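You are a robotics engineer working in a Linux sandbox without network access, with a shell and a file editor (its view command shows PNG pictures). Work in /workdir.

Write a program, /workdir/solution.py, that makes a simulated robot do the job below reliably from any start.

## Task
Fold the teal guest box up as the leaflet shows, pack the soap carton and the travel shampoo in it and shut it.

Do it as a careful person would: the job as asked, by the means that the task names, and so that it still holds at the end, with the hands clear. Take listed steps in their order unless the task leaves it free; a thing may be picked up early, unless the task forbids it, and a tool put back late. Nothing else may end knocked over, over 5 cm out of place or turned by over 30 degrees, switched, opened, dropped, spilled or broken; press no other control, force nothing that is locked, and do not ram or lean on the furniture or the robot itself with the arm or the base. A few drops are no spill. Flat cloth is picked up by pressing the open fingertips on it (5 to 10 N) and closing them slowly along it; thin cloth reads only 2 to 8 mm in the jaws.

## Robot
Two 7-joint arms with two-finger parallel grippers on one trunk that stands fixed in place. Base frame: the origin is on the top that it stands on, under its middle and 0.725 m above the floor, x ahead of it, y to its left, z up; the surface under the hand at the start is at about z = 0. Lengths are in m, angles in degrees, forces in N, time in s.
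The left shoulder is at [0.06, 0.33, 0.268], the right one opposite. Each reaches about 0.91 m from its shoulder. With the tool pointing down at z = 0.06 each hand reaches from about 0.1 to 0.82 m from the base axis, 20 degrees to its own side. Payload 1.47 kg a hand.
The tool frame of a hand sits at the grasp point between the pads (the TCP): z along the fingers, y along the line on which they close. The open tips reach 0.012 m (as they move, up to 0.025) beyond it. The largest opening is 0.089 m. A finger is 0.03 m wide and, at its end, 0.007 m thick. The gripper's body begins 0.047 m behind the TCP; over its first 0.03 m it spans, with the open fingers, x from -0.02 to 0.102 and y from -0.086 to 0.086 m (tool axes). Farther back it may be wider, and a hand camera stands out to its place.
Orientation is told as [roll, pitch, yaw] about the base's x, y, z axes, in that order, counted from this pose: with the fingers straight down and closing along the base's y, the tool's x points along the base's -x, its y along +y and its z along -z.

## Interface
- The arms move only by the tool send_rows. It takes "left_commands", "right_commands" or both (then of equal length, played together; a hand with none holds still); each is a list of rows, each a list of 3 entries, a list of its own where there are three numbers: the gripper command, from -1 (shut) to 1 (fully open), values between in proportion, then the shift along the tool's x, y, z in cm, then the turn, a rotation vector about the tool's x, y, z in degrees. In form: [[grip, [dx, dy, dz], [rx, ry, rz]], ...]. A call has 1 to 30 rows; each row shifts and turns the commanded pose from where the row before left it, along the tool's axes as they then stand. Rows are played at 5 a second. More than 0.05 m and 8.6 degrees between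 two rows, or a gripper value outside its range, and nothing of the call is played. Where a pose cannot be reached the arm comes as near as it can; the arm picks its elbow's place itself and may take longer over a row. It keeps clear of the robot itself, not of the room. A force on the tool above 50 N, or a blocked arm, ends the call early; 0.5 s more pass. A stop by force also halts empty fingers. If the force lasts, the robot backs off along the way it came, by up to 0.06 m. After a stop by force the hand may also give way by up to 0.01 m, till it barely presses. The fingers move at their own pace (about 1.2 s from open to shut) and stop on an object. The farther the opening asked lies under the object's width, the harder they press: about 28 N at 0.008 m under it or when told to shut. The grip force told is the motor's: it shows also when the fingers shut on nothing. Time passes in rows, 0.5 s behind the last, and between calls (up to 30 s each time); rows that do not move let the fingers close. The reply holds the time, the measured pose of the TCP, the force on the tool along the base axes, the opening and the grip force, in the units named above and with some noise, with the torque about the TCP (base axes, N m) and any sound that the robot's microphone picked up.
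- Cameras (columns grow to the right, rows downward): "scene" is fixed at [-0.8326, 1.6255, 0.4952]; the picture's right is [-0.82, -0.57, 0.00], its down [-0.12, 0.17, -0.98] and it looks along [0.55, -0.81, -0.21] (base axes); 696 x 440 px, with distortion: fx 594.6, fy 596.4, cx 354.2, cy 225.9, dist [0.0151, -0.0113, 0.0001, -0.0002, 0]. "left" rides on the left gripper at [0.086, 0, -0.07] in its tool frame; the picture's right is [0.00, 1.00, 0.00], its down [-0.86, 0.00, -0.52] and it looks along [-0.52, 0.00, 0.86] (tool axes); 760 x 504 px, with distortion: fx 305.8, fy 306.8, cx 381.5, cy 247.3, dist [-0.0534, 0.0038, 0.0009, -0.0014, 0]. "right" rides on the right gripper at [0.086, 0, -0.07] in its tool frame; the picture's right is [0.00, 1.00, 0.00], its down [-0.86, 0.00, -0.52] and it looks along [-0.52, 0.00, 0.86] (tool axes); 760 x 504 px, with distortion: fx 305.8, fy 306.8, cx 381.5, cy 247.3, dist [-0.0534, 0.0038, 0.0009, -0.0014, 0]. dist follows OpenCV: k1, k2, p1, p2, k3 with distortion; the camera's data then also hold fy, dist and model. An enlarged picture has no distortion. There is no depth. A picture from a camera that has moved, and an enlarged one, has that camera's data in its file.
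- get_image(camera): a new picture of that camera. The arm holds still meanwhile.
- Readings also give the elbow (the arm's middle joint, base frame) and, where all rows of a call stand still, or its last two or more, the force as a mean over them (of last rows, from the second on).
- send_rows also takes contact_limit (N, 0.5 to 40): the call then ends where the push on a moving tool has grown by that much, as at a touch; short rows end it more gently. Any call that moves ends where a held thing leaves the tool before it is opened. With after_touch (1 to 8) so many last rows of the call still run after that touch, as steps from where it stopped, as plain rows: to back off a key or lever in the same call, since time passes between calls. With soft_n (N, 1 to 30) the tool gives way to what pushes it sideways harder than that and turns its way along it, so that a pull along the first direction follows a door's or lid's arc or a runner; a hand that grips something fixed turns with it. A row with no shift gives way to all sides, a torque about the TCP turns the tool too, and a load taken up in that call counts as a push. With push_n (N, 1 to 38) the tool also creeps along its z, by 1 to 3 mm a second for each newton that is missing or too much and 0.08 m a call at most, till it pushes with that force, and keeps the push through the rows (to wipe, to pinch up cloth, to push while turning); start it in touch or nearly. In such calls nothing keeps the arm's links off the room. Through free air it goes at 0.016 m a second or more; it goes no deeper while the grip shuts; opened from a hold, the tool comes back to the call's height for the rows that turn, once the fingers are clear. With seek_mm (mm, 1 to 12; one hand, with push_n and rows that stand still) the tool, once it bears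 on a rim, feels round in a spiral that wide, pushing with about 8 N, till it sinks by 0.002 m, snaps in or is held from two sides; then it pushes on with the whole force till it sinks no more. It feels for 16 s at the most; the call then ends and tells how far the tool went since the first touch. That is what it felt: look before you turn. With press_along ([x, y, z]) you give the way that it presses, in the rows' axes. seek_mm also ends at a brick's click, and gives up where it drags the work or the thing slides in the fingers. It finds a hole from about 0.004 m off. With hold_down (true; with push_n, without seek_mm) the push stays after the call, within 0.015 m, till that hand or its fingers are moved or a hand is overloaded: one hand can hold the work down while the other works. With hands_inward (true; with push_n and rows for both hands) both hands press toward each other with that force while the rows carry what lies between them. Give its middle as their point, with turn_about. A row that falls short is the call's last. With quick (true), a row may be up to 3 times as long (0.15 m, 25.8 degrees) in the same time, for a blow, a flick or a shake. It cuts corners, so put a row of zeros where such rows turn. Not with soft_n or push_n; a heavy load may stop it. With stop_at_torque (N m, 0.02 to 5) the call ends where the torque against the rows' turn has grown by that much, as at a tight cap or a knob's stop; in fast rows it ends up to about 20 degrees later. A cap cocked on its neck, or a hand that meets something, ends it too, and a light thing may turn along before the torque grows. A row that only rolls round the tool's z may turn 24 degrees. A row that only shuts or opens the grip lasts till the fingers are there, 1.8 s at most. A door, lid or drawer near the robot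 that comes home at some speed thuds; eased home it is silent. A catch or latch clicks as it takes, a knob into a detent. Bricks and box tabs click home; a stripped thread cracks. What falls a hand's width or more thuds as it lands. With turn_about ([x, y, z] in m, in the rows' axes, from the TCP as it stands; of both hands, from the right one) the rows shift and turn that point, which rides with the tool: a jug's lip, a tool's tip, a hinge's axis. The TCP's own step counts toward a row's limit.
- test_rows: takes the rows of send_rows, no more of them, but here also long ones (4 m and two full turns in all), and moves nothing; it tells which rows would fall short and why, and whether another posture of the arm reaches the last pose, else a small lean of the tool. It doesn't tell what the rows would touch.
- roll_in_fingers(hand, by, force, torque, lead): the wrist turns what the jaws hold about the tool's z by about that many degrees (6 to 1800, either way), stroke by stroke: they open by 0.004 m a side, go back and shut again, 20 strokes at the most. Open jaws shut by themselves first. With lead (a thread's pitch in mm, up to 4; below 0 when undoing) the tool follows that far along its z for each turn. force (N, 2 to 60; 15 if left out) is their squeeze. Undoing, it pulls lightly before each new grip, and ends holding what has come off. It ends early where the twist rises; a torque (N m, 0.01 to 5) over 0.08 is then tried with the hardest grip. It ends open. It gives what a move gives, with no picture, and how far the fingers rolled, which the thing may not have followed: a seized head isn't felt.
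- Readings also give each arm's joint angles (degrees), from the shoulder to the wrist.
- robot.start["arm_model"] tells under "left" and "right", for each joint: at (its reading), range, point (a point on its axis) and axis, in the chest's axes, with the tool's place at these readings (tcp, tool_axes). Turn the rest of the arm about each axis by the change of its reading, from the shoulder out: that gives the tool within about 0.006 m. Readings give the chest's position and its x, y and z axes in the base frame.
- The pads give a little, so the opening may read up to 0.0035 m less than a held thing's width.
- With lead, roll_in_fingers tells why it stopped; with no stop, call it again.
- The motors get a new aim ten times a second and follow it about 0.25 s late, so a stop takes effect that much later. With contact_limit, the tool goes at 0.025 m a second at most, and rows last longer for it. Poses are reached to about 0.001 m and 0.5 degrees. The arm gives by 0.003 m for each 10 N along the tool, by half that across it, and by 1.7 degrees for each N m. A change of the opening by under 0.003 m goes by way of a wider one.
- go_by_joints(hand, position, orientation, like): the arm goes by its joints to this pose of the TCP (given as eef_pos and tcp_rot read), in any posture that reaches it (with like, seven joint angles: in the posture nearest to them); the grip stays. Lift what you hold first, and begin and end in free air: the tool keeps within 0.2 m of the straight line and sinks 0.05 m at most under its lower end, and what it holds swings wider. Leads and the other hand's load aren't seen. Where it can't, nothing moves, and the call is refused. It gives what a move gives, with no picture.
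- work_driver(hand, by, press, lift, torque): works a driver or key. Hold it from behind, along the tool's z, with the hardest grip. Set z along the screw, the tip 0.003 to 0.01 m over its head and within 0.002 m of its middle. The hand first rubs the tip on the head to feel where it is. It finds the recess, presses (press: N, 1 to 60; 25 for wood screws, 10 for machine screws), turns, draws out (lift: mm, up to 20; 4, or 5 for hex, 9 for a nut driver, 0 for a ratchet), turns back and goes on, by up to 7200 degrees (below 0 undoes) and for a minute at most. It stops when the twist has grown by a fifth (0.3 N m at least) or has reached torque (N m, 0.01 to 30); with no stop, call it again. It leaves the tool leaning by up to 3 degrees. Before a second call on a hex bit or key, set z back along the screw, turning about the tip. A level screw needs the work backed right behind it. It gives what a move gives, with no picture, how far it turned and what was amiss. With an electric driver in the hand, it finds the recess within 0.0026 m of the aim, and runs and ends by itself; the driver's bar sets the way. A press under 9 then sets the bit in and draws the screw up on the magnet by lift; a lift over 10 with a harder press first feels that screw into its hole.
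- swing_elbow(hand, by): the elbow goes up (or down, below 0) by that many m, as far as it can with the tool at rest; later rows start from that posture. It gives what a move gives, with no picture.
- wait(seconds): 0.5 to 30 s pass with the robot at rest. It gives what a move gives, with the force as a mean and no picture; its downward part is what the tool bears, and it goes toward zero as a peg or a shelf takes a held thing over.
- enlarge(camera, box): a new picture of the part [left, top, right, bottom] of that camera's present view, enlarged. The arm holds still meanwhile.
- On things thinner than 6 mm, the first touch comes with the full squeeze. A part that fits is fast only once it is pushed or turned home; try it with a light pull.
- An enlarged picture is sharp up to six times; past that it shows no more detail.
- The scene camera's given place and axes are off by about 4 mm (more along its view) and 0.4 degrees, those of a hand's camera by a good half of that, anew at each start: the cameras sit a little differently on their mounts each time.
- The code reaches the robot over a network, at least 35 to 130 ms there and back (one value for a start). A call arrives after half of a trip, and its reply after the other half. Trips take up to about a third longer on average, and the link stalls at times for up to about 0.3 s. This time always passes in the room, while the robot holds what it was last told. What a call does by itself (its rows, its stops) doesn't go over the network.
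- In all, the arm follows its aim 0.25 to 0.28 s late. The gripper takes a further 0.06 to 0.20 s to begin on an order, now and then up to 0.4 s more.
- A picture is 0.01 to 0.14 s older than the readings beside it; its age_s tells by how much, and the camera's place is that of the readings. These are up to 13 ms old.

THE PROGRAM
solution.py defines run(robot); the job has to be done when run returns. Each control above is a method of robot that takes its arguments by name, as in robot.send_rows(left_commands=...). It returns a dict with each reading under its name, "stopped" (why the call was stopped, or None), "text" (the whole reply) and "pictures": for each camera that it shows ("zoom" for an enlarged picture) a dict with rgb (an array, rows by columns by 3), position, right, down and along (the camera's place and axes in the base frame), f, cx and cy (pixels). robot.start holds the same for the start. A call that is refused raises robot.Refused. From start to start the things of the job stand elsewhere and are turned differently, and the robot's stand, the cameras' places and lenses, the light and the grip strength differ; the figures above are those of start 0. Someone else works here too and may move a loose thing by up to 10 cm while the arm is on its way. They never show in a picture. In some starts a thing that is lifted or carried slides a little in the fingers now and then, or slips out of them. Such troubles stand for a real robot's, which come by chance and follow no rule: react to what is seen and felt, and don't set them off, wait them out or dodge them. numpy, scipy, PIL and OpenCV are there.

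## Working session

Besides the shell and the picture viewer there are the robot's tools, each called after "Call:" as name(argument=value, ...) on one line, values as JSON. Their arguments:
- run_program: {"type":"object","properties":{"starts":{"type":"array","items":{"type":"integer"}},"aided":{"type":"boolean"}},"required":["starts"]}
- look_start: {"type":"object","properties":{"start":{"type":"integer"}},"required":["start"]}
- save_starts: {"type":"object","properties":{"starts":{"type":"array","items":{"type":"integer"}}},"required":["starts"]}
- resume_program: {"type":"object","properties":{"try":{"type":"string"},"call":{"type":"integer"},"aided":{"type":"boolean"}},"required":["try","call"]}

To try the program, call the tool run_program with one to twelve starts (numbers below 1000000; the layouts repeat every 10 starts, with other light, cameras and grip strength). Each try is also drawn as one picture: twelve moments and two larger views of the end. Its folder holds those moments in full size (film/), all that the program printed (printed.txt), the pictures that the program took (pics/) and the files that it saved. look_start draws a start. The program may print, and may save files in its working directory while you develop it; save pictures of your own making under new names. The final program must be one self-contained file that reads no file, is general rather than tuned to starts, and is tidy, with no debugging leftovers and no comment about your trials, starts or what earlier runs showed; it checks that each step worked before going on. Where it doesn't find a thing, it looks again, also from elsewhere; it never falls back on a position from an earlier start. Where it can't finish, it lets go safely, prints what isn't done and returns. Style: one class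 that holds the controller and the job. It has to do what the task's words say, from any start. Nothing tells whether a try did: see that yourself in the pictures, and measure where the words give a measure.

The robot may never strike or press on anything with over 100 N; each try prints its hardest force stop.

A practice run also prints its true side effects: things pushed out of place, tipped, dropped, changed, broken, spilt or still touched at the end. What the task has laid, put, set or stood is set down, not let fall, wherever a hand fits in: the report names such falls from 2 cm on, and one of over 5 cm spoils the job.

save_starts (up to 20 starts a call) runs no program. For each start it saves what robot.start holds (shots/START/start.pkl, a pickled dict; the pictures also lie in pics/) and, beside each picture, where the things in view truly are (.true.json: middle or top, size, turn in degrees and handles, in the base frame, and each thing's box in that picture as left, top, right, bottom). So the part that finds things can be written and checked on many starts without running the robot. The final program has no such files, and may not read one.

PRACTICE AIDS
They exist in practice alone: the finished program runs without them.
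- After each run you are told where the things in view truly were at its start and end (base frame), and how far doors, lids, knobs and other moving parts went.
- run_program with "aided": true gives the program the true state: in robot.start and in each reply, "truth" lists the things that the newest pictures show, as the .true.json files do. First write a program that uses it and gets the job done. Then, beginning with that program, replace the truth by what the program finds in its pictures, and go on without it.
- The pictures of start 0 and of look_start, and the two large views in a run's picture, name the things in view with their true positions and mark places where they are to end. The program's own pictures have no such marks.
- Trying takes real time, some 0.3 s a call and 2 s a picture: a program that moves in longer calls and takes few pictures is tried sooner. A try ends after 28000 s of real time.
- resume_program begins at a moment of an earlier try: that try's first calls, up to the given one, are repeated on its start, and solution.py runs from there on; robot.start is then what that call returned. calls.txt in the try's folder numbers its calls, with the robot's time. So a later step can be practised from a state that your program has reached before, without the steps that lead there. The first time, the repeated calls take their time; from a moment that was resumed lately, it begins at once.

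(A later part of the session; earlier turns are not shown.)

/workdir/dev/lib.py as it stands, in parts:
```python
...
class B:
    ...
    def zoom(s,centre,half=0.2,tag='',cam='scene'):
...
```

Call:
run_program(starts=[5,15,25,35], aided=true)

```text
start 5: the program ran to its end; ended at 16 s after 9 calls; force stops 0; side effects: none; picture: runs/016_start5/film.png
truly, at the start (base frame, m): teal guest box middle [0.153, -0.119, 0.001], turned -97.0 degrees; soap carton middle [0.199, -0.556, 0.012], turned -81.0 degrees; teal guest box inside top [0.157, -0.12, 0.002], turned -97.0 degrees; travel shampoo middle [0.109, 0.173, 0.011], turned 95.0 degrees; teal guest box left lid wing middle [0.341, -0.039, 0.001], turned to 0.0 degrees (shut 90.0, open 0.0); teal guest box tuck flap middle [0.408, -0.153, 0.001], turned to -0.0 degrees (shut 90.0, open 0.0); teal guest box lid middle [0.325, -0.142, 0.001], turned to -0.0 degrees (shut 90.0, open 0.0); teal guest box left back ear middle [0.253, -0.017, 0.001], turned to 0.0 degrees (shut 90.0, open 0.0); teal guest box back wall middle [0.24, -0.131, 0.001], turned to -0.0 degrees (shut 90.0, open 0.0); teal guest box left outer wall middle [0.168, 0.0, 0.001], turned to -0.0 degrees (shut 90.0, open 0.0); teal guest box left wall top middle [0.172, 0.031, 0.001], turned to 0.0 degrees (shut 90.0, open 0.0); teal guest box right lid wing middle [0.314, -0.246, 0.001], turned to 0.0 degrees (shut 90.0, open 0.0); teal guest box left inner wall middle [0.176, 0.061, 0.001], turned to 0.0 degrees (shut 90.0, open 0.0); teal guest box right back ear middle [0.223, -0.244, 0.001], turned to 0.0 degrees (shut 90.0, open 0.0); teal guest box left front ear middle [0.082, 0.005, 0.001], turned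 to -0.0 degrees (shut 90.0, open 0.0); teal guest box right outer wall middle [0.137, -0.238, 0.001], turned to -0.0 degrees (shut 90.0, open 0.0)
truly, at the end (base frame, m): teal guest box middle [0.153, -0.121, 0.001], turned -98.0 degrees; soap carton middle [0.199, -0.556, 0.012], turned -81.0 degrees; teal guest box inside top [0.157, -0.122, 0.002], turned -98.0 degrees; travel shampoo middle [0.109, 0.173, 0.011], turned 95.0 degrees; teal guest box left back ear middle [0.253, -0.019, 0.003], turned to 3.4 degrees (shut 90.0, open 0.0); teal guest box left outer wall middle [0.169, -0.002, 0.001], turned to 0.0 degrees (shut 90.0, open 0.0); teal guest box left wall top middle [0.173, 0.029, 0.001], turned to -0.0 degrees (shut 90.0, open 0.0); teal guest box left lid wing middle [0.341, -0.041, 0.001], turned to 0.2 degrees (shut 90.0, open 0.0); teal guest box left inner wall middle [0.177, 0.059, 0.001], turned to -0.0 degrees (shut 90.0, open 0.0); teal guest box back wall middle [0.239, -0.133, 0.001], turned to -0.0 degrees (shut 90.0, open 0.0); teal guest box lid middle [0.325, -0.144, 0.001], turned to 0.0 degrees (shut 90.0, open 0.0); teal guest box left front ear middle [0.083, 0.004, 0.001], turned to 0.0 degrees (shut 90.0, open 0.0); teal guest box front wall middle [0.066, -0.11, 0.001], turned to 0.0 degrees (shut 90.0, open 0.0); teal guest box tuck flap middle [0.407, -0.155, 0.001], turned to -0.0 degrees (shut 90.0, open 0.0); teal guest box right back ear middle [0.222, -0.246, 0.001], turned to 0.0 degrees (shut 90.0, open 0.0); teal guest box right lid wing middle [0.313, -0.248, 0.001], turned to 0.0 degrees (shut 90.0, open 0.0)
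truly, parts that move: teal guest box left lid wing turns from 90 (shut) to 0 (open) degrees: 0 at the start, 0 to 0.2 on the way, 0.2 at the end; teal guest box tuck flap turns from 90 (shut) to 0 (open) degrees: -0 at the start, -0 to -0 on the way, -0 at the end; teal guest box lid turns from 90 (shut) to 0 (open) degrees: -0 at the start, -0 to -0 on the way, 0 at the end; teal guest box left back ear turns from 90 (shut) to 0 (open) degrees: 0 at the start, 0 to 3.4 on the way, 3.4 at the end; teal guest box back wall turns from 90 (shut) to 0 (open) degrees: -0 at the start, -0 to -0 on the way, -0 at the end; teal guest box left outer wall turns from 90 (shut) to 0 (open) degrees: -0 at the start, -0 to -0 on the way, 0 at the end; teal guest box left wall top turns from 90 (shut) to 0 (open) degrees: 0 at the start, 0 to 0 on the way, -0 at the end; teal guest box right lid wing turns from 90 (shut) to 0 (open) degrees: 0 at the start, 0 to 0 on the way, 0 at the end
[1 6s] travel l p=[ 0.247 -0.026  0.01 ] b=[-104.2   82.1    9.8] e=[0.1 0.7 0.8]/0 F=[0.0, -0.8, 0.4] w=88.7 
[2 8s] touch_down l p=[ 0.247 -0.026  0.   ] b=[-104.    81.7    0.5] e=[-0.2  0.5  3.5]/0 F=[-0.1, -0.5, 0.5] w=88.7 stopped in row 4 (left hand): the force on the tool changed by as much as was asked; the commanded pose now li
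[3 10s]  l p=[ 0.247 -0.026  0.   ] b=[-103.3   81.9    0.1] e=[-0.1 -0.1 -0.4]/0 F=[-5.6, 3.5, 15.8] w=89.0 
[0.32, 0.03, 0.04]
off [-0.1284 -0.1481 -0.9227]
[4 11s]  l p=[ 0.248 -0.026 -0.   ] b=[-103.8   82.9   -0.1] e=[ 1.1  0.3 -0. ]/0 F=[-1.8, 4.2, 15.3] w=80.0 
[0.43, 0.01, 0.07] 7.5
off [ 0.9526  0.1813 -0.9495]
[5 14s]  l p=[ 0.248 -0.029  0.004] b=[-101.2   83.3    4. ] e=[  0.7   2.7 -19.1]/16 F=[0.5, 0.1, 2.4] w=68.5 stopped in row 11 (left hand): the held thing left the tool; the commanded pose is now the measured one
clock: 14.2
left_eef_pos: [0.2471, -0.0355, 0.0222]
left_tcp_rot: [-20.5, 0.1, 172.9]
left_ft_force: [0.5, 0.1, 2.4]
left_ft_torque: [-0.1, 0.01, 0.03]
left_gripper_width: 0.0685
left_gripper_force: 0.1
left_joint angles: [55.2, 22.6, 12.5, 123.9, -18.4, 53.6, 74.1]
left_elbow: [0.1418, 0.1904, 0.519]
right_eef_pos: [0.0683, -0.7304, 0.3421]
right_tcp_rot: [0.0, 0.0, 0.0]
right_ft_force: [-0.4, -0.5, 0.2]
right_ft_torque: [-0.01, -0.01, -0.03]
right_gripper_width: 0.089
right_gripper_force: 0.1
right_joint angles: [-86.7, -15.1, -1.8, 113.9, -0.5, 81.2, 91.7]
right_elbow: [0.0547, -0.3038, 0.5652]
left joints allow a turn about the tool's z of: [280.0, -110.0]
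chest position: [-0.0001, 0.0001, 0.2679]
chest axes: [[1.0, 0.0, 0.0], [0.0, 1.0, 0.0], [0.0, 0.0, 1.0]]
stopped in row 11 (left hand): the held thing left the tool; the commanded pose is now the measured one
   <6> rolled: box=[0.153, -0.12, 0.001] yaw=-98.0 tilt=0 LBE=3
[7 15s]  l p=[ 0.248 -0.026  0.009] b=[-103.7   83.1    9.4] e=[-0.1  0.6 -0.6]/0 F=[0.9, -0.7, 1.7] w=68.0 
[8 16s]  l p=[ 0.248 -0.016  0.039] b=[-113.4   82.1   38.8] e=[-1.2  0.4 -1.2]/0 F=[0.7, 0.2, -0.3] w=67.0 
   <9> released: box=[0.153, -0.121, 0.001] yaw=-98.0 tilt=0 LBE=3

start 15: the program ran to its end; ended at 16 s after 9 calls; force stops 0; side effects: none; picture: runs/016_start15/film.png
truly, at the start (base frame, m): teal guest box middle [0.153, -0.119, 0.001], turned -97.0 degrees; soap carton middle [0.199, -0.556, 0.012], turned -81.0 degrees; teal guest box inside top [0.157, -0.12, 0.002], turned -97.0 degrees; travel shampoo middle [0.109, 0.173, 0.011], turned 95.0 degrees; teal guest box left lid wing middle [0.341, -0.039, 0.001], turned to 0.0 degrees (shut 90.0, open 0.0); teal guest box tuck flap middle [0.408, -0.153, 0.001], turned to -0.0 degrees (shut 90.0, open 0.0); teal guest box lid middle [0.325, -0.142, 0.001], turned to -0.0 degrees (shut 90.0, open 0.0); teal guest box left back ear middle [0.253, -0.017, 0.001], turned to 0.0 degrees (shut 90.0, open 0.0); teal guest box back wall middle [0.24, -0.131, 0.001], turned to -0.0 degrees (shut 90.0, open 0.0); teal guest box right lid wing middle [0.314, -0.246, 0.001], turned to 0.0 degrees (shut 90.0, open 0.0); teal guest box left outer wall middle [0.168, 0.0, 0.001], turned to -0.0 degrees (shut 90.0, open 0.0); teal guest box left wall top middle [0.172, 0.031, 0.001], turned to 0.0 degrees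 (shut 90.0, open 0.0); teal guest box left inner wall middle [0.176, 0.061, 0.001], turned to 0.0 degrees (shut 90.0, open 0.0); teal guest box right back ear middle [0.223, -0.244, 0.001], turned to 0.0 degrees (shut 90.0, open 0.0); teal guest box left front ear middle [0.082, 0.005, 0.001], turned to -0.0 degrees (shut 90.0, open 0.0); teal guest box right outer wall middle [0.137, -0.238, 0.001], turned to -0.0 degrees (shut 90.0, open 0.0)
truly, at the end (base frame, m): teal guest box middle [0.152, -0.122, 0.001], turned -98.0 degrees; soap carton middle [0.199, -0.556, 0.012], turned -81.0 degrees; teal guest box inside top [0.156, -0.122, 0.002], turned -98.0 degrees; travel shampoo middle [0.109, 0.173, 0.011], turned 95.0 degrees; teal guest box left back ear middle [0.252, -0.02, 0.004], turned to 6.7 degrees (shut 90.0, open 0.0); teal guest box left outer wall middle [0.168, -0.003, 0.001], turned to 0.0 degrees (shut 90.0, open 0.0); teal guest box left wall top middle [0.172, 0.028, 0.001], turned to -0.0 degrees (shut 90.0, open 0.0); teal guest box left lid wing middle [0.34, -0.042, 0.001], turned to 0.2 degrees (shut 90.0, open 0.0); teal guest box left inner wall middle [0.176, 0.059, 0.001], turned to -0.0 degrees (shut 90.0, open 0.0); teal guest box back wall middle [0.239, -0.133, 0.001], turned to -0.0 degrees (shut 90.0, open 0.0); teal guest box lid middle [0.324, -0.145, 0.001], turned to 0.0 degrees (shut 90.0, open 0.0); teal guest box left front ear middle [0.082, 0.003, 0.001], turned to 0.0 degrees (shut 90.0, open 0.0); teal guest box front wall middle [0.065, -0.11, 0.001], turned to -0.0 degrees (shut 90.0, open 0.0); teal guest box tuck flap middle [0.407, -0.156, 0.001], turned to -0.0 degrees (shut 90.0, open 0.0); teal guest box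 right back ear middle [0.222, -0.246, 0.001], turned to 0.0 degrees (shut 90.0, open 0.0); teal guest box right lid wing middle [0.312, -0.248, 0.001], turned to 0.0 degrees (shut 90.0, open 0.0)
truly, parts that move: teal guest box left lid wing turns from 90 (shut) to 0 (open) degrees: 0 at the start, 0 to 0.2 on the way, 0.2 at the end; teal guest box tuck flap turns from 90 (shut) to 0 (open) degrees: -0 at the start, -0 to -0 on the way, -0 at the end; teal guest box lid turns from 90 (shut) to 0 (open) degrees: -0 at the start, -0 to -0 on the way, 0 at the end; teal guest box left back ear turns from 90 (shut) to 0 (open) degrees: 0 at the start, 0 to 6.7 on the way, 6.7 at the end; teal guest box back wall turns from 90 (shut) to 0 (open) degrees: -0 at the start, -0 to -0 on the way, -0 at the end; teal guest box right lid wing turns from 90 (shut) to 0 (open) degrees: 0 at the start, 0 to 0 on the way, 0 at the end; teal guest box left outer wall turns from 90 (shut) to 0 (open) degrees: -0 at the start, -0 to -0 on the way, 0 at the end; teal guest box left wall top turns from 90 (shut) to 0 (open) degrees: 0 at the start, 0 to 0 on the way, -0 at the end
[1 6s] travel l p=[ 0.245 -0.025  0.008] b=[-104.4   80.     8.2] e=[-1.9  1.1 -0.8]/0 F=[0.3, 0.8, -0.7] w=88.8 
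[2 8s] touch_down l p=[ 0.246 -0.026  0.   ] b=[-103.9   81.1    0.5] e=[-0.8  0.5  3.5]/0 F=[0.9, 0.5, 1.8] w=88.8 stopped in row 4 (left hand): the force on the tool changed by as much as was asked; the commanded pose now li
[3 9s]  l p=[ 0.246 -0.026  0.   ] b=[-103.8   81.1    0.3] e=[-0.8  0.4 -0.2]/0 F=[-1.7, 2.7, 8.2] w=89.0 
[0.17, 0.0, 0.03]
off [-0.8339  0.4071 -0.7219]
[4 11s]  l p=[ 0.247 -0.027  0.001] b=[-103.1   82.     0.5] e=[ 0.8 -0.8  0.4]/0 F=[0.0, 3.2, 10.0] w=78.3 
[0.15, 0.06, 0.02] 6.9
off [-0.0206 -0.422  -0.3494]
[5 14s]  l p=[ 0.246 -0.029  0.01 ] b=[-100.7   81.7   10. ] e=[  0.    3.  -13.7]/12 F=[0.5, 0.9, 2.1] w=71.2 stopped in row 12 (left hand): the held thing left the tool; the commanded pose is now the measured one

   <6> rolled: box=[0.152, -0.121, 0.001] yaw=-98.0 tilt=0 LBE=7
[7 16s]  l p=[ 0.246 -0.028  0.016] b=[-102.1   81.4   15.6] e=[-0.3 -0.5 -0.4]/0 F=[-1.0, 0.2, 0.8] w=67.2 
[8 16s]  l p=[ 0.247 -0.016  0.043] b=[-113.6   81.2   43. ] e=[-0.4  1.  -3. ]/0 F=[-0.3, 1.0, -0.4] w=67.2 
   <9> released: box=[0.152, -0.122, 0.001] yaw=-98.0 tilt=0 LBE=7

start 25: the program ran to its end; ended at 17 s after 9 calls; force stops 0; side effects: none; picture: runs/016_start25/film.png
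truly, at the start (base frame, m): teal guest box middle [0.153, -0.119, 0.001], turned -97.0 degrees; soap carton middle [0.199, -0.556, 0.012], turned -81.0 degrees; teal guest box inside top [0.157, -0.12, 0.002], turned -97.0 degrees; travel shampoo middle [0.109, 0.173, 0.011], turned 95.0 degrees; teal guest box left lid wing middle [0.341, -0.039, 0.001], turned to 0.0 degrees (shut 90.0, open 0.0); teal guest box tuck flap middle [0.408, -0.153, 0.001], turned to -0.0 degrees (shut 90.0, open 0.0); teal guest box lid middle [0.325, -0.142, 0.001], turned to -0.0 degrees (shut 90.0, open 0.0); teal guest box left back ear middle [0.253, -0.017, 0.001], turned to 0.0 degrees (shut 90.0, open 0.0); teal guest box back wall middle [0.24, -0.131, 0.001], turned to -0.0 degrees (shut 90.0, open 0.0); teal guest box right lid wing middle [0.314, -0.246, 0.001], turned to 0.0 degrees (shut 90.0, open 0.0); teal guest box left outer wall middle [0.168, 0.0, 0.001], turned to -0.0 degrees (shut 90.0, open 0.0); teal guest box left wall top middle [0.172, 0.031, 0.001], turned to 0.0 degrees (shut 90.0, open 0.0); teal guest box left inner wall middle [0.176, 0.061, 0.001], turned to 0.0 degrees (shut 90.0, open 0.0); teal guest box right back ear middle [0.223, -0.244, 0.001], turned to 0.0 degrees (shut 90.0, open 0.0)
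truly, at the end (base frame, m): teal guest box middle [0.153, -0.116, 0.001], turned -97.0 degrees; soap carton middle [0.199, -0.556, 0.012], turned -81.0 degrees; teal guest box inside top [0.157, -0.117, 0.002], turned -97.0 degrees; teal guest box left back ear middle [0.253, -0.014, 0.005], turned to 9.5 degrees (shut 90.0, open 0.0); teal guest box left outer wall middle [0.168, 0.003, 0.001], turned to 0.0 degrees (shut 90.0, open 0.0); teal guest box left lid wing middle [0.341, -0.035, 0.001], turned to 0.1 degrees (shut 90.0, open 0.0); teal guest box back wall middle [0.24, -0.128, 0.001], turned to -0.0 degrees (shut 90.0, open 0.0); teal guest box left wall top middle [0.172, 0.034, 0.001], turned to 0.0 degrees (shut 90.0, open 0.0); teal guest box left inner wall middle [0.176, 0.064, 0.001], turned to -0.0 degrees (shut 90.0, open 0.0); teal guest box lid middle [0.326, -0.138, 0.001], turned to -0.0 degrees (shut 90.0, open 0.0); teal guest box left front ear middle [0.082, 0.008, 0.001], turned to 0.1 degrees (shut 90.0, open 0.0); teal guest box front wall middle [0.067, -0.106, 0.001], turned to -0.0 degrees (shut 90.0, open 0.0); teal guest box tuck flap middle [0.408, -0.149, 0.001], turned to -0.0 degrees (shut 90.0, open 0.0); teal guest box right back ear middle [0.224, -0.241, 0.001], turned to 0.0 degrees (shut 90.0, open 0.0); teal guest box right lid wing middle [0.315, -0.242, 0.001], turned to 0.0 degrees (shut 90.0, open 0.0); teal guest box right outer wall middle [0.138, -0.236, 0.001], turned to 0.0 degrees (shut 90.0, open 0.0)
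truly, parts that move: teal guest box left lid wing turns from 90 (shut) to 0 (open) degrees: 0 at the start, 0 to 0.1 on the way, 0.1 at the end; teal guest box tuck flap turns from 90 (shut) to 0 (open) degrees: -0 at the start, -0 to -0 on the way, -0 at the end; teal guest box lid turns from 90 (shut) to 0 (open) degrees: -0 at the start, -0 to -0 on the way, -0 at the end; teal guest box left back ear turns from 90 (shut) to 0 (open) degrees: 0 at the start, 0 to 9.5 on the way, 9.5 at the end; teal guest box back wall turns from 90 (shut) to 0 (open) degrees: -0 at the start, -0 to -0 on the way, -0 at the end; teal guest box right lid wing turns from 90 (shut) to 0 (open) degrees: 0 at the start, 0 to 0 on the way, 0 at the end; teal guest box left outer wall turns from 90 (shut) to 0 (open) degrees: -0 at the start, -0 to -0 on the way, 0 at the end; teal guest box left wall top turns from 90 (shut) to 0 (open) degrees: 0 at the start, 0 to 0 on the way, 0 at the end
[1 6s] travel l p=[ 0.248 -0.025  0.01 ] b=[-104.5   82.8    9.7] e=[0.9 0.9 0.7]/0 F=[0.3, -0.2, -0.2] w=88.7 
[2 8s] touch_down l p=[ 0.247 -0.025  0.   ] b=[-104.7   81.5    0.4] e=[-0.3  1.3  3.4]/0 F=[-0.3, 0.5, -0.1] w=88.7 stopped in row 4 (left hand): the force on the tool changed by as much as was asked; the commanded pose now li
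[3 10s]  l p=[ 0.247 -0.026 -0.   ] b=[-104.1   81.5   -0. ] e=[-0.4  0.6 -0.4]/0 F=[-2.5, 4.6, 13.4] w=89.0 
[0.26, 0.06, 0.02]
off [-0.4063  0.6492 -1.0227]
[4 12s]  l p=[ 0.248 -0.026  0.   ] b=[-104.3   82.6    0. ] e=[1.1 0.1 0.2]/0 F=[0.3, 5.3, 15.5] w=79.5 
[0.41, 0.01, -0.01] 7.2
off [ 0.6835  0.7067 -0.8501]
[5 15s]  l p=[ 0.246 -0.031  0.019] b=[-98.2  81.3  19.1] e=[-1.4 -0.5 -4.1]/1 F=[-0.9, -0.2, 2.5] w=67.5 

   <6> rolled: box=[0.153, -0.116, 0.001] yaw=-97.0 tilt=0 LBE=10
[7 16s]  l p=[ 0.245 -0.029  0.024] b=[-100.9   80.7   24.2] e=[-1.8  0.3 -5. ]/1 F=[-0.7, -0.3, 1.2] w=67.1 
[8 17s]  l p=[ 0.249 -0.018  0.053] b=[-111.4   82.6   52.9] e=[ 0.   0.5 -6.3]/1 F=[0.1, 0.1, -0.2] w=67.1 
   <9> released: box=[0.153, -0.116, 0.001] yaw=-97.0 tilt=0 LBE=10

start 35: the program ran to its end; ended at 17 s after 9 calls; force stops 0; side effects: guestbox left back ear is still touched; guestbox back is still touched; picture: runs/016_start35/film.png
truly, at the start (base frame, m): teal guest box middle [0.153, -0.119, 0.001], turned -97.0 degrees; soap carton middle [0.199, -0.556, 0.012], turned -81.0 degrees; teal guest box inside top [0.157, -0.12, 0.002], turned -97.0 degrees; travel shampoo middle [0.109, 0.173, 0.011], turned 95.0 degrees; teal guest box left lid wing middle [0.341, -0.039, 0.001], turned to 0.0 degrees (shut 90.0, open 0.0); teal guest box tuck flap middle [0.408, -0.153, 0.001], turned to -0.0 degrees (shut 90.0, open 0.0); teal guest box lid middle [0.325, -0.142, 0.001], turned to -0.0 degrees (shut 90.0, open 0.0); teal guest box left back ear middle [0.253, -0.017, 0.001], turned to 0.0 degrees (shut 90.0, open 0.0); teal guest box back wall middle [0.24, -0.131, 0.001], turned to -0.0 degrees (shut 90.0, open 0.0);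 teal guest box left outer wall middle [0.168, 0.0, 0.001], turned to -0.0 degrees (shut 90.0, open 0.0); teal guest box right lid wing middle [0.314, -0.246, 0.001], turned to 0.0 degrees (shut 90.0, open 0.0); teal guest box left wall top middle [0.172, 0.031, 0.001], turned to 0.0 degrees (shut 90.0, open 0.0); teal guest box left inner wall middle [0.176, 0.061, 0.001], turned to 0.0 degrees (shut 90.0, open 0.0); teal guest box right back ear middle [0.223, -0.244, 0.001], turned to 0.0 degrees (shut 90.0, open 0.0); teal guest box left front ear middle [0.082, 0.005, 0.001], turned to -0.0 degrees (shut 90.0, open 0.0); teal guest box right outer wall middle [0.137, -0.238, 0.001], turned to -0.0 degrees (shut 90.0, open 0.0)
truly, at the end (base frame, m): teal guest box middle [0.153, -0.121, 0.001], turned -98.0 degrees; soap carton middle [0.199, -0.556, 0.012], turned -81.0 degrees; teal guest box inside top [0.157, -0.121, 0.002], turned -98.0 degrees; travel shampoo middle [0.109, 0.173, 0.011], turned 95.0 degrees; teal guest box left back ear middle [0.253, -0.019, 0.002], turned to 2.0 degrees (shut 90.0, open 0.0); teal guest box left outer wall middle [0.169, -0.002, 0.001], turned to 0.0 degrees (shut 90.0, open 0.0); teal guest box left wall top middle [0.173, 0.029, 0.001], turned to -0.0 degrees (shut 90.0, open 0.0); teal guest box left lid wing middle [0.341, -0.041, 0.001], turned to 0.5 degrees (shut 90.0, open 0.0); teal guest box left inner wall middle [0.177, 0.06, 0.001], turned to -0.0 degrees (shut 90.0, open 0.0); teal guest box back wall middle [0.24, -0.132, 0.001], turned to -0.0 degrees (shut 90.0, open 0.0); teal guest box lid middle [0.325, -0.144, 0.001], turned to 0.0 degrees (shut 90.0, open 0.0); teal guest box left front ear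 middle [0.083, 0.004, 0.001], turned to 0.0 degrees (shut 90.0, open 0.0); teal guest box front wall middle [0.066, -0.109, 0.001], turned to 0.0 degrees (shut 90.0, open 0.0); teal guest box tuck flap middle [0.408, -0.155, 0.001], turned to -0.0 degrees (shut 90.0, open 0.0); teal guest box right back ear middle [0.223, -0.245, 0.001], turned to 0.2 degrees (shut 90.0, open 0.0); teal guest box right lid wing middle [0.313, -0.247, 0.001], turned to 0.2 degrees (shut 90.0, open 0.0)
truly, parts that move: teal guest box left lid wing turns from 90 (shut) to 0 (open) degrees: 0 at the start, 0 to 0.5 on the way, 0.5 at the end; teal guest box tuck flap turns from 90 (shut) to 0 (open) degrees: -0 at the start, -0 to -0 on the way, -0 at the end; teal guest box lid turns from 90 (shut) to 0 (open) degrees: -0 at the start, -0 to 0.1 on the way, 0 at the end; teal guest box left back ear turns from 90 (shut) to 0 (open) degrees: 0 at the start, 0 to 19.5 on the way, 2 at the end; teal guest box back wall turns from 90 (shut) to 0 (open) degrees: -0 at the start, -0 to 0.3 on the way, -0 at the end; teal guest box left outer wall turns from 90 (shut) to 0 (open) degrees: -0 at the start, -0 to 0.1 on the way, 0 at the end; teal guest box right lid wing turns from 90 (shut) to 0 (open) degrees: 0 at the start, 0 to 0.2 on the way, 0.2 at the end; teal guest box left wall top turns from 90 (shut) to 0 (open) degrees: 0 at the start, 0 to 0 on the way, -0 at the end
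[1 6s] travel l p=[ 0.248 -0.025  0.009] b=[-104.5   82.8    9.3] e=[0.9 0.9 0.3]/0 F=[0.9, -0.2, 0.4] w=89.0 
[2 8s] touch_down l p=[ 0.246 -0.026  0.   ] b=[-103.5   80.9    0.4] e=[-1.1  0.1  3.4]/0 F=[0.0, -0.1, 0.4] w=89.0 stopped in row 4 (left hand): the force on the tool changed by as much as was asked; the commanded pose now li
[3 10s]  l p=[ 0.246 -0.027 -0.   ] b=[-103.    80.9   -0. ] e=[-1.1 -0.4 -0.4]/0 F=[-4.8, 5.7, 17.9] w=89.0 
[0.32, 0.12, 0.05]
off [-1.1053 -0.3508 -1.0227]
[4 11s]  l p=[ 0.247 -0.027 -0.001] b=[-102.9   82.    -0.6] e=[ 1.1 -0.2 -0.4]/0 F=[-3.2, 4.6, 19.9] w=81.6 
[0.42, -0.04, -0.02] 11.3
off [-0.0458 -0.5897 -1.4501]
[5 15s]  l p=[ 0.249 -0.025  0.001] b=[-105.3   83.4    0.5] e=[  1.9   3.7 -20.9]/4 F=[-3.9, 13.6, 43.0] w=68.8 

   <6> rolled: box=[0.154, -0.127, 0.001] yaw=-98.0 tilt=0 LBE=18
[7 16s]  l p=[ 0.249 -0.025  0.002] b=[-105.1   83.5    2. ] e=[-0.2 -2.3 -4.5]/1 F=[-2.1, 4.1, 27.3] w=68.3 
[8 17s]  l p=[ 0.248 -0.01   0.018] b=[-120.1   80.5   17.8] e=[ -2.6   3.1 -18.7]/3 F=[0.4, 0.2, 2.2] w=62.6 stopped in row 1 (left hand): the held thing left the tool; the commanded pose is now the measured one
   <9> released: box=[0.153, -0.121, 0.001] yaw=-98.0 tilt=0 LBE=2
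```

```bash
cd /workdir; python3 -c "
from PIL import Image
import glob
W=Image.new('RGB',(1900,316))
for i,s in enumerate((5,15,25,35)):
    f=sorted(glob.glob(f'runs/016_start{s}/pics/*zoom.png'))[0]
    W.paste(Image.open(f).resize((475,316)).point(lambda v:min(255,int(v*1.6))),(i*475,0))
W.save('/tmp/l.png')
"
```

```text
(no output)
```

View /tmp/l.png

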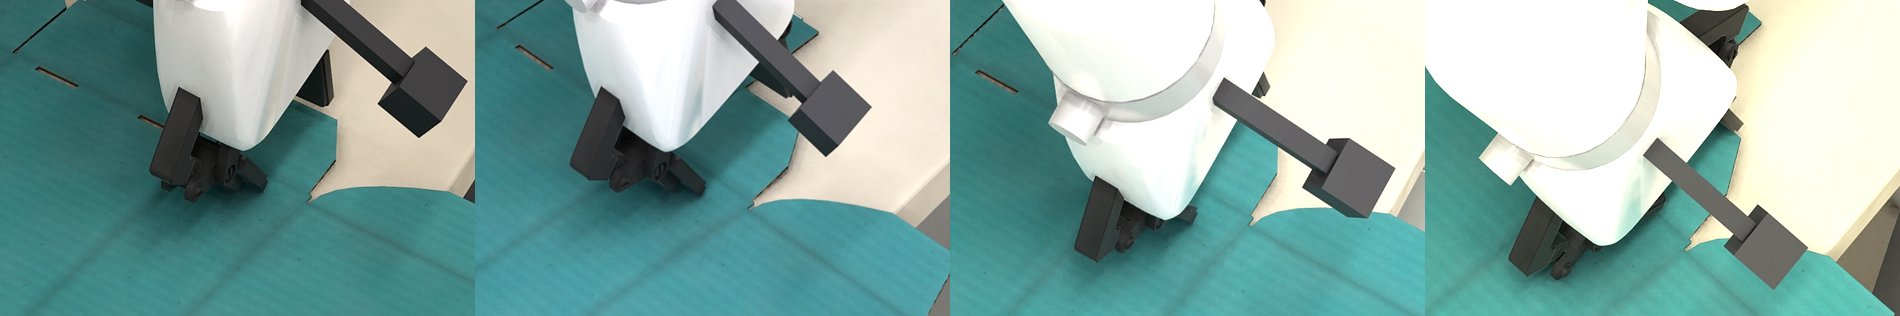

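```bash
cd /workdir; ls; ls dev dev/src; cat dev/src/00_head.py dev/src/10_arms.py
```

```text
dev
pics
runs
shots
solution.py
start0
dev:
base.py
build.py
cam.py
e.py
kin.py
lib.py
mk.sh
src

dev/src:
00_head.py
10_arms.py
90_dbg.py
"""Folds the teal guest box from its flat blank, packs soap and shampoo, and shuts it.

World lengths are in metres. Places on the box are in millimetres in the box's own frame:
u to its right, v towards the lid, z up, from the middle of its floor.
"""
from collections import namedtuple

import cv2
import numpy as np
from scipy.optimize import least_squares
from scipy.spatial.transform import Rotation

HANDS = ("left", "right")
SIDE = {"left": 1, "right": -1}
OTHER = {"left": "right", "right": "left"}
X, Y, Z = np.eye(3)
OPEN = 0.089
ROW_TIME = 0.2
ELBOW_ROOM = 0.42           # the elbows stay this near the middle: a wall may stand beside an arm
POLE = (np.array([0.0, 0.0, 0.1]), np.array([-0.1, 0.0, 0.7]))

# A hand's state: the point midway between the fingertips, the tool's axes, and the opening.
Pose = namedtuple("Pose", "tip axes gap")


class Failed(Exception):
    """A step did not work, even when tried again."""


def turn(axis, degrees):
    axis = np.asarray(axis, float)
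    return Rotation.from_rotvec(axis / np.linalg.norm(axis) * np.radians(degrees)).as_matrix()


def unit(vector):
    return np.asarray(vector, float) / np.linalg.norm(vector)


def heading(vector):
    return np.degrees(np.arctan2(vector[1], vector[0]))


def wrap(degrees):
    return (degrees + 180.0) % 360.0 - 180.0


def cosd(degrees):
    return np.cos(np.radians(degrees))


def sind(degrees):
    return np.sin(np.radians(degrees))


def tool(camera, fingers=-Z):
    """Tool axes with the fingers pointing along `fingers` and the camera on the side `camera`."""
    z = unit(fingers)
    x = unit(camera - z * np.dot(camera, z))
    return np.column_stack([x, np.cross(z, x), z])


def finger_length(gap):
    """How far the fingertips reach beyond the TCP; they swing forward as they shut."""
    return np.sqrt(0.0546 ** 2 - (gap / 2 - 0.0089) ** 2) - 0.0293


def tcp_of(pose):
    return pose.tip - pose.axes[:, 2] * finger_length(pose.gap)


class Job:
    def __init__(self, robot):
        self.robot = robot
        self.reply = robot.start
        self.arm_model = robot.start["arm_model"]
        self.chest = np.array(robot.start["chest position"])
        self.aim = {hand: self.measured(hand) for hand in HANDS}
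        self.centre, self.axes = None, None
        self.dbg_init()  #dbg

    # ------------------------------------------------------------------ readings

    def measured(self, hand, gap=None):
        gap = self.width(hand) if gap is None else gap
        axes = Rotation.from_euler("xyz", self.reply[hand + "_tcp_rot"], degrees=True).as_matrix() @ tool(-X)
        return Pose(np.array(self.reply[hand + "_eef_pos"]) + axes[:, 2] * finger_length(gap), axes, gap)

    def width(self, hand):
        return float(np.clip(self.reply[hand + "_gripper_width"], 0.0, OPEN))

    def force(self, hand):
        return np.array(self.reply[hand + "_ft_force"])

    def joints(self, hand):
        return np.array(self.reply[hand + "_joint angles"], float)

    def resync(self, hand):
        self.aim[hand] = self.measured(hand, self.aim[hand].gap)

    # ------------------------------------------------------------------ the arms' postures

    def shoulder(self, hand):
        return self.chest + self.arm_model[hand]["point"][0]

    def chain(self, hand, joints):
        """TCP, tool axes, and a point and the direction of each joint's axis."""
        model = self.arm_model[hand]
        own_axes = np.array(model["axis"]) / np.linalg.norm(model["axis"], axis=1)[:, None]
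        steps = Rotation.from_rotvec(own_axes * np.radians(joints - np.array(model["at"]))[:, None]).as_matrix()
        frame, origin, points, axes = np.eye(3), self.chest, [], []
        for point, axis, step in zip(np.array(model["point"]), own_axes, steps):
            points.append(origin + frame @ point)
            axes.append(frame @ axis)
            origin, frame = origin + frame @ (point - step @ point), frame @ step
        return origin + frame @ model["tcp"], frame @ np.array(model["tool_axes"]).T, np.array(points), np.array(axes)

    def crowding(self, hand, joints):
        """By how much (m) the arm reaches towards a wall, the camera pole or a joint's end."""
        tcp, _, points, axes = self.chain(hand, joints)
        room = max(ELBOW_ROOM, SIDE[hand] * tcp[1])
        across = abs(axes[3][1])
        elbow = SIDE[hand] * points[3][1] + 0.1 * across + 0.05 * np.sqrt(1.0 - min(across, 1.0) ** 2)
        upper_arm = SIDE[hand] * points[2][1] + 0.06
        limbs = np.array([points[2], points[3], (points[3] + points[4]) / 2, points[4]]) - POLE[0]
        along = unit(POLE[1] - POLE[0])
        from_pole = np.linalg.norm(limbs - np.outer(limbs @ along, along), axis=1)
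        low, high = np.array(self.arm_model[hand]["range"]).T
        ends = (np.maximum(low - joints, joints - high) + 4.0) * 0.002
        behind = -0.1 - 0.8 * max(points[3][2] - 0.35, 0.0) - points[3][0]
        return np.r_[elbow - room, upper_arm - room, behind, np.array([0.11, 0.14, 0.09, 0.09]) - from_pole, ends]

    def follow(self, hand, joints, poses):
        """The postures through which rows lead: the arm takes the least joint motion."""
        postures = []
        for pose in poses:
            for _ in range(3):
                tcp, frame, points, axes = self.chain(hand, joints)
                error = np.r_[tcp_of(pose) - tcp, Rotation.from_matrix(pose.axes @ frame.T).as_rotvec()]
                jacobian = np.vstack([np.cross(axes, tcp - points).T, axes.T])
                joints = joints + np.degrees(jacobian.T @ np.linalg.solve(jacobian @ jacobian.T + 1e-5 * np.eye(6), error))
            postures.append(joints)
        return postures

    def wrist_angle(self, hand, pose):
        """The camera's bearing from the arm's own plane; the wrist cannot turn through 180 degrees."""
        upright = Rotation.align_vectors([-Z], [pose.axes[:, 2]])[0].as_matrix() @ pose.axes
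        return wrap(heading(upright[:, 0]) - heading(pose.tip - self.shoulder(hand)))

    def good_posture(self, hand, pose, spare=0.025):
        """An elbow-up posture for a pose, swung inward as far as needed to leave room to spare."""
        bearing = -SIDE[hand] * heading(pose.tip - self.shoulder(hand))
        seed = np.array([bearing, -10.0, 0.0, 140.0, 0.0, 50.0, SIDE[hand] * self.wrist_angle(hand, pose)])

        def misfit(joints):
            tcp, frame = self.chain(hand, joints)[:2]
            error = np.r_[tcp_of(pose) - tcp, 0.3 * Rotation.from_matrix(pose.axes @ frame.T).as_rotvec()]
            crowding = self.crowding(hand, joints)
            crowding[:7] += spare
            return np.r_[100 * error, 10 * np.maximum(crowding, 0.0), 0.001 * joints[[2, 4]]]

        return least_squares(misfit, seed, x_scale=30.0, max_nfev=60).x

    # ------------------------------------------------------------------ moving

    def play(self, paths, **options):
        """Plays {hand: [Pose, ...]}, a row for each pose. Returns why it stopped, or None."""
        count = max(len(path) for path in paths.values())
        paths = {hand: list(path) + [path[-1]] * (count - len(path)) for hand, path in paths.items()}
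        for first in range(0, count, 30):
            commands = {}
            for hand, path in paths.items():
                rows = commands[hand + "_commands"] = []
                for pose in path[first:first + 30]:
                    last = self.aim[hand]
                    shift = 100 * last.axes.T @ (tcp_of(pose) - tcp_of(last))
                    twist = Rotation.from_matrix(last.axes.T @ pose.axes).as_rotvec(degrees=True)
                    rows.append([float(np.clip(2 * pose.gap / OPEN - 1, -1, 1)), shift.tolist(), twist.tolist()])
                    self.aim[hand] = pose
            self.reply = self.robot.send_rows(**commands, **options)
            self.dbg_row(paths, options)  #dbg
            if self.reply["stopped"] or "push_n" in options:
                for hand in paths:
                    self.resync(hand)
            if self.reply["stopped"]:
                return self.reply["stopped"]
        return None

    @staticmethod
    def line(start, goals, speed=0.2, spin=40.0):
        """Rows along straight lines from `start` through the poses `goals`."""
        path = []
        for goal in goals:
            twist = Rotation.from_matrix(start.axes.T @ goal.axes).as_rotvec()
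            angle = np.linalg.norm(twist)
            length = np.linalg.norm(goal.tip - start.tip)
            swing = length + 0.025 * angle + abs(finger_length(goal.gap) - finger_length(start.gap))
            time = max(length / speed, swing / 0.24, np.degrees(angle) / spin, abs(goal.gap - start.gap) / 0.07)
            count = max(1, int(np.ceil(time / ROW_TIME - 1e-6)))
            for share in np.arange(1, count + 1) / count:
                path.append(Pose(start.tip + (goal.tip - start.tip) * share,
                                 start.axes @ Rotation.from_rotvec(twist * share).as_matrix(),
                                 start.gap + (goal.gap - start.gap) * share))
            start = goal
        return path

    def move(self, hand, *goals, speed=0.2, spin=40.0, **options):
        return self.play({hand: self.line(self.aim[hand], goals, speed, spin)}, **options)

    def shifted(self, hand, by):
        return self.aim[hand]._replace(tip=self.aim[hand].tip + by)

    def set_gap(self, hand, gap):
        """Opens or shuts the fingers with their tips staying at their height."""
        goal = self.aim[hand]._replace(gap=gap)
        return self.play({hand: self.line(self.aim[hand], [goal]) + [goal] * 2})

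    def rise(self, hand, height):
        """Lifts the fingertips straight up to at least `height`."""
        if self.aim[hand].tip[2] < height - 0.002:
            self.move(hand, self.shifted(hand, Z * (height - self.aim[hand].tip[2])))
        if np.linalg.norm(self.measured(hand, self.aim[hand].gap).tip - self.aim[hand].tip) > 0.002:
            self.resync(hand)

    def level_path(self, hand, goal):
        """Rows to `goal` that pass round the arm's own base and turn the wrist the way it can go."""
        start, shoulder = self.aim[hand], self.shoulder(hand)
        wrist = [self.wrist_angle(hand, pose) for pose in (start, goal)]
        bearing = [heading(pose.tip - shoulder) for pose in (start, goal)]
        reach = [np.linalg.norm((pose.tip - shoulder)[:2]) for pose in (start, goal)]
        yaw = wrist[1] - wrist[0] + bearing[1] - bearing[0]
        lean = Rotation.from_matrix(start.axes.T @ turn(Z, -yaw) @ goal.axes).as_rotvec()
        stages = []
        for share in np.linspace(0, 1, 2 + int(max(abs(yaw), 3 * abs(bearing[1] - bearing[0])) / 40))[1:]:
            tip = start.tip + (goal.tip - start.tip) * share
            outward = (tip - shoulder) * [1, 1, 0]
            tip = tip + unit(outward) * max(0.0, min(0.26, *reach) - np.linalg.norm(outward))
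            axes = turn(Z, yaw * share) @ start.axes @ Rotation.from_rotvec(lean * share).as_matrix()
            stages.append(Pose(tip, axes, goal.gap))
        return self.line(start._replace(gap=goal.gap), stages)

    def by_joints(self, hand, pose, posture):
        orientation = Rotation.from_matrix(pose.axes @ tool(-X).T).as_euler("xyz", degrees=True)
        self.reply = self.robot.go_by_joints(hand=hand, position=tcp_of(pose).tolist(),
                                             orientation=orientation.tolist(), like=posture.tolist())
        self.aim[hand] = pose
        self.dbg_row({hand: [pose]}, {"joints": posture.round()})  #dbg

    def travel(self, hand, goal, height, then=()):
        """Up to `height`, across, and down to `goal`, in a posture that also suits the poses `then`."""
        self.rise(hand, height)
        above = goal._replace(tip=np.r_[goal.tip[:2], max(height, goal.tip[2])])
        across = self.level_path(hand, above)
        down = self.line(above, [goal]) if above.tip[2] > goal.tip[2] else []
        ahead = down + self.line(goal, then)
        postures = self.follow(hand, self.joints(hand), across + ahead)
        if max(self.crowding(hand, joints).max() for joints in postures) < 0.005:
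            stopped = self.play({hand: across + down})
        else:
            if abs(self.aim[hand].gap - goal.gap) > 0.001:
                self.set_gap(hand, goal.gap)
            self.by_joints(hand, above, self.good_posture(hand, above))
            stopped = self.reply["stopped"] or (self.play({hand: down}) if down else None)
        if stopped or np.linalg.norm(self.measured(hand, goal.gap).tip - goal.tip) > 0.006:
            self.resync(hand)
            raise Failed(f"the {hand} arm did not get where it was sent")

    def park(self, hand):
        side = SIDE[hand]
        self.travel(hand, Pose(np.array([0.29, side * 0.25, 0.12]), tool(side * Y), self.aim[hand].gap), 0.1)

    def touch_down(self, hand, floor=-0.003):
        """Lowers the hand gently till it touches, but no lower than `floor`. True at a touch."""
        last = self.aim[hand]
        stopped = self.move(hand, self.shifted(hand, Z * (floor - last.tip[2])), speed=0.015, contact_limit=3)
        self.aim[hand] = last._replace(tip=np.r_[last.tip[:2], self.aim[hand].tip[2]])
        return bool(stopped)

    def hold_down(self, hand, point, axes, force=25, height=0.09):
        """Pins the card to the table with shut fingers; the push stays till the hand is moved."""
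        self.travel(hand, Pose(point + Z * 0.008, axes, 0.0), height)
        self.touch_down(hand)
        self.play({hand: [self.aim[hand]] * 5}, push_n=force, hold_down=True)

    # ------------------------------------------------------------------ the box's frame

    def at(self, u, v, z=0.0):
        return self.centre + self.axes @ np.array([u, v, z]) / 1000

    def set_frame(self, centre, yaw):
        self.centre, self.axes = np.array([centre[0], centre[1], 0.0]), turn(Z, yaw)
```

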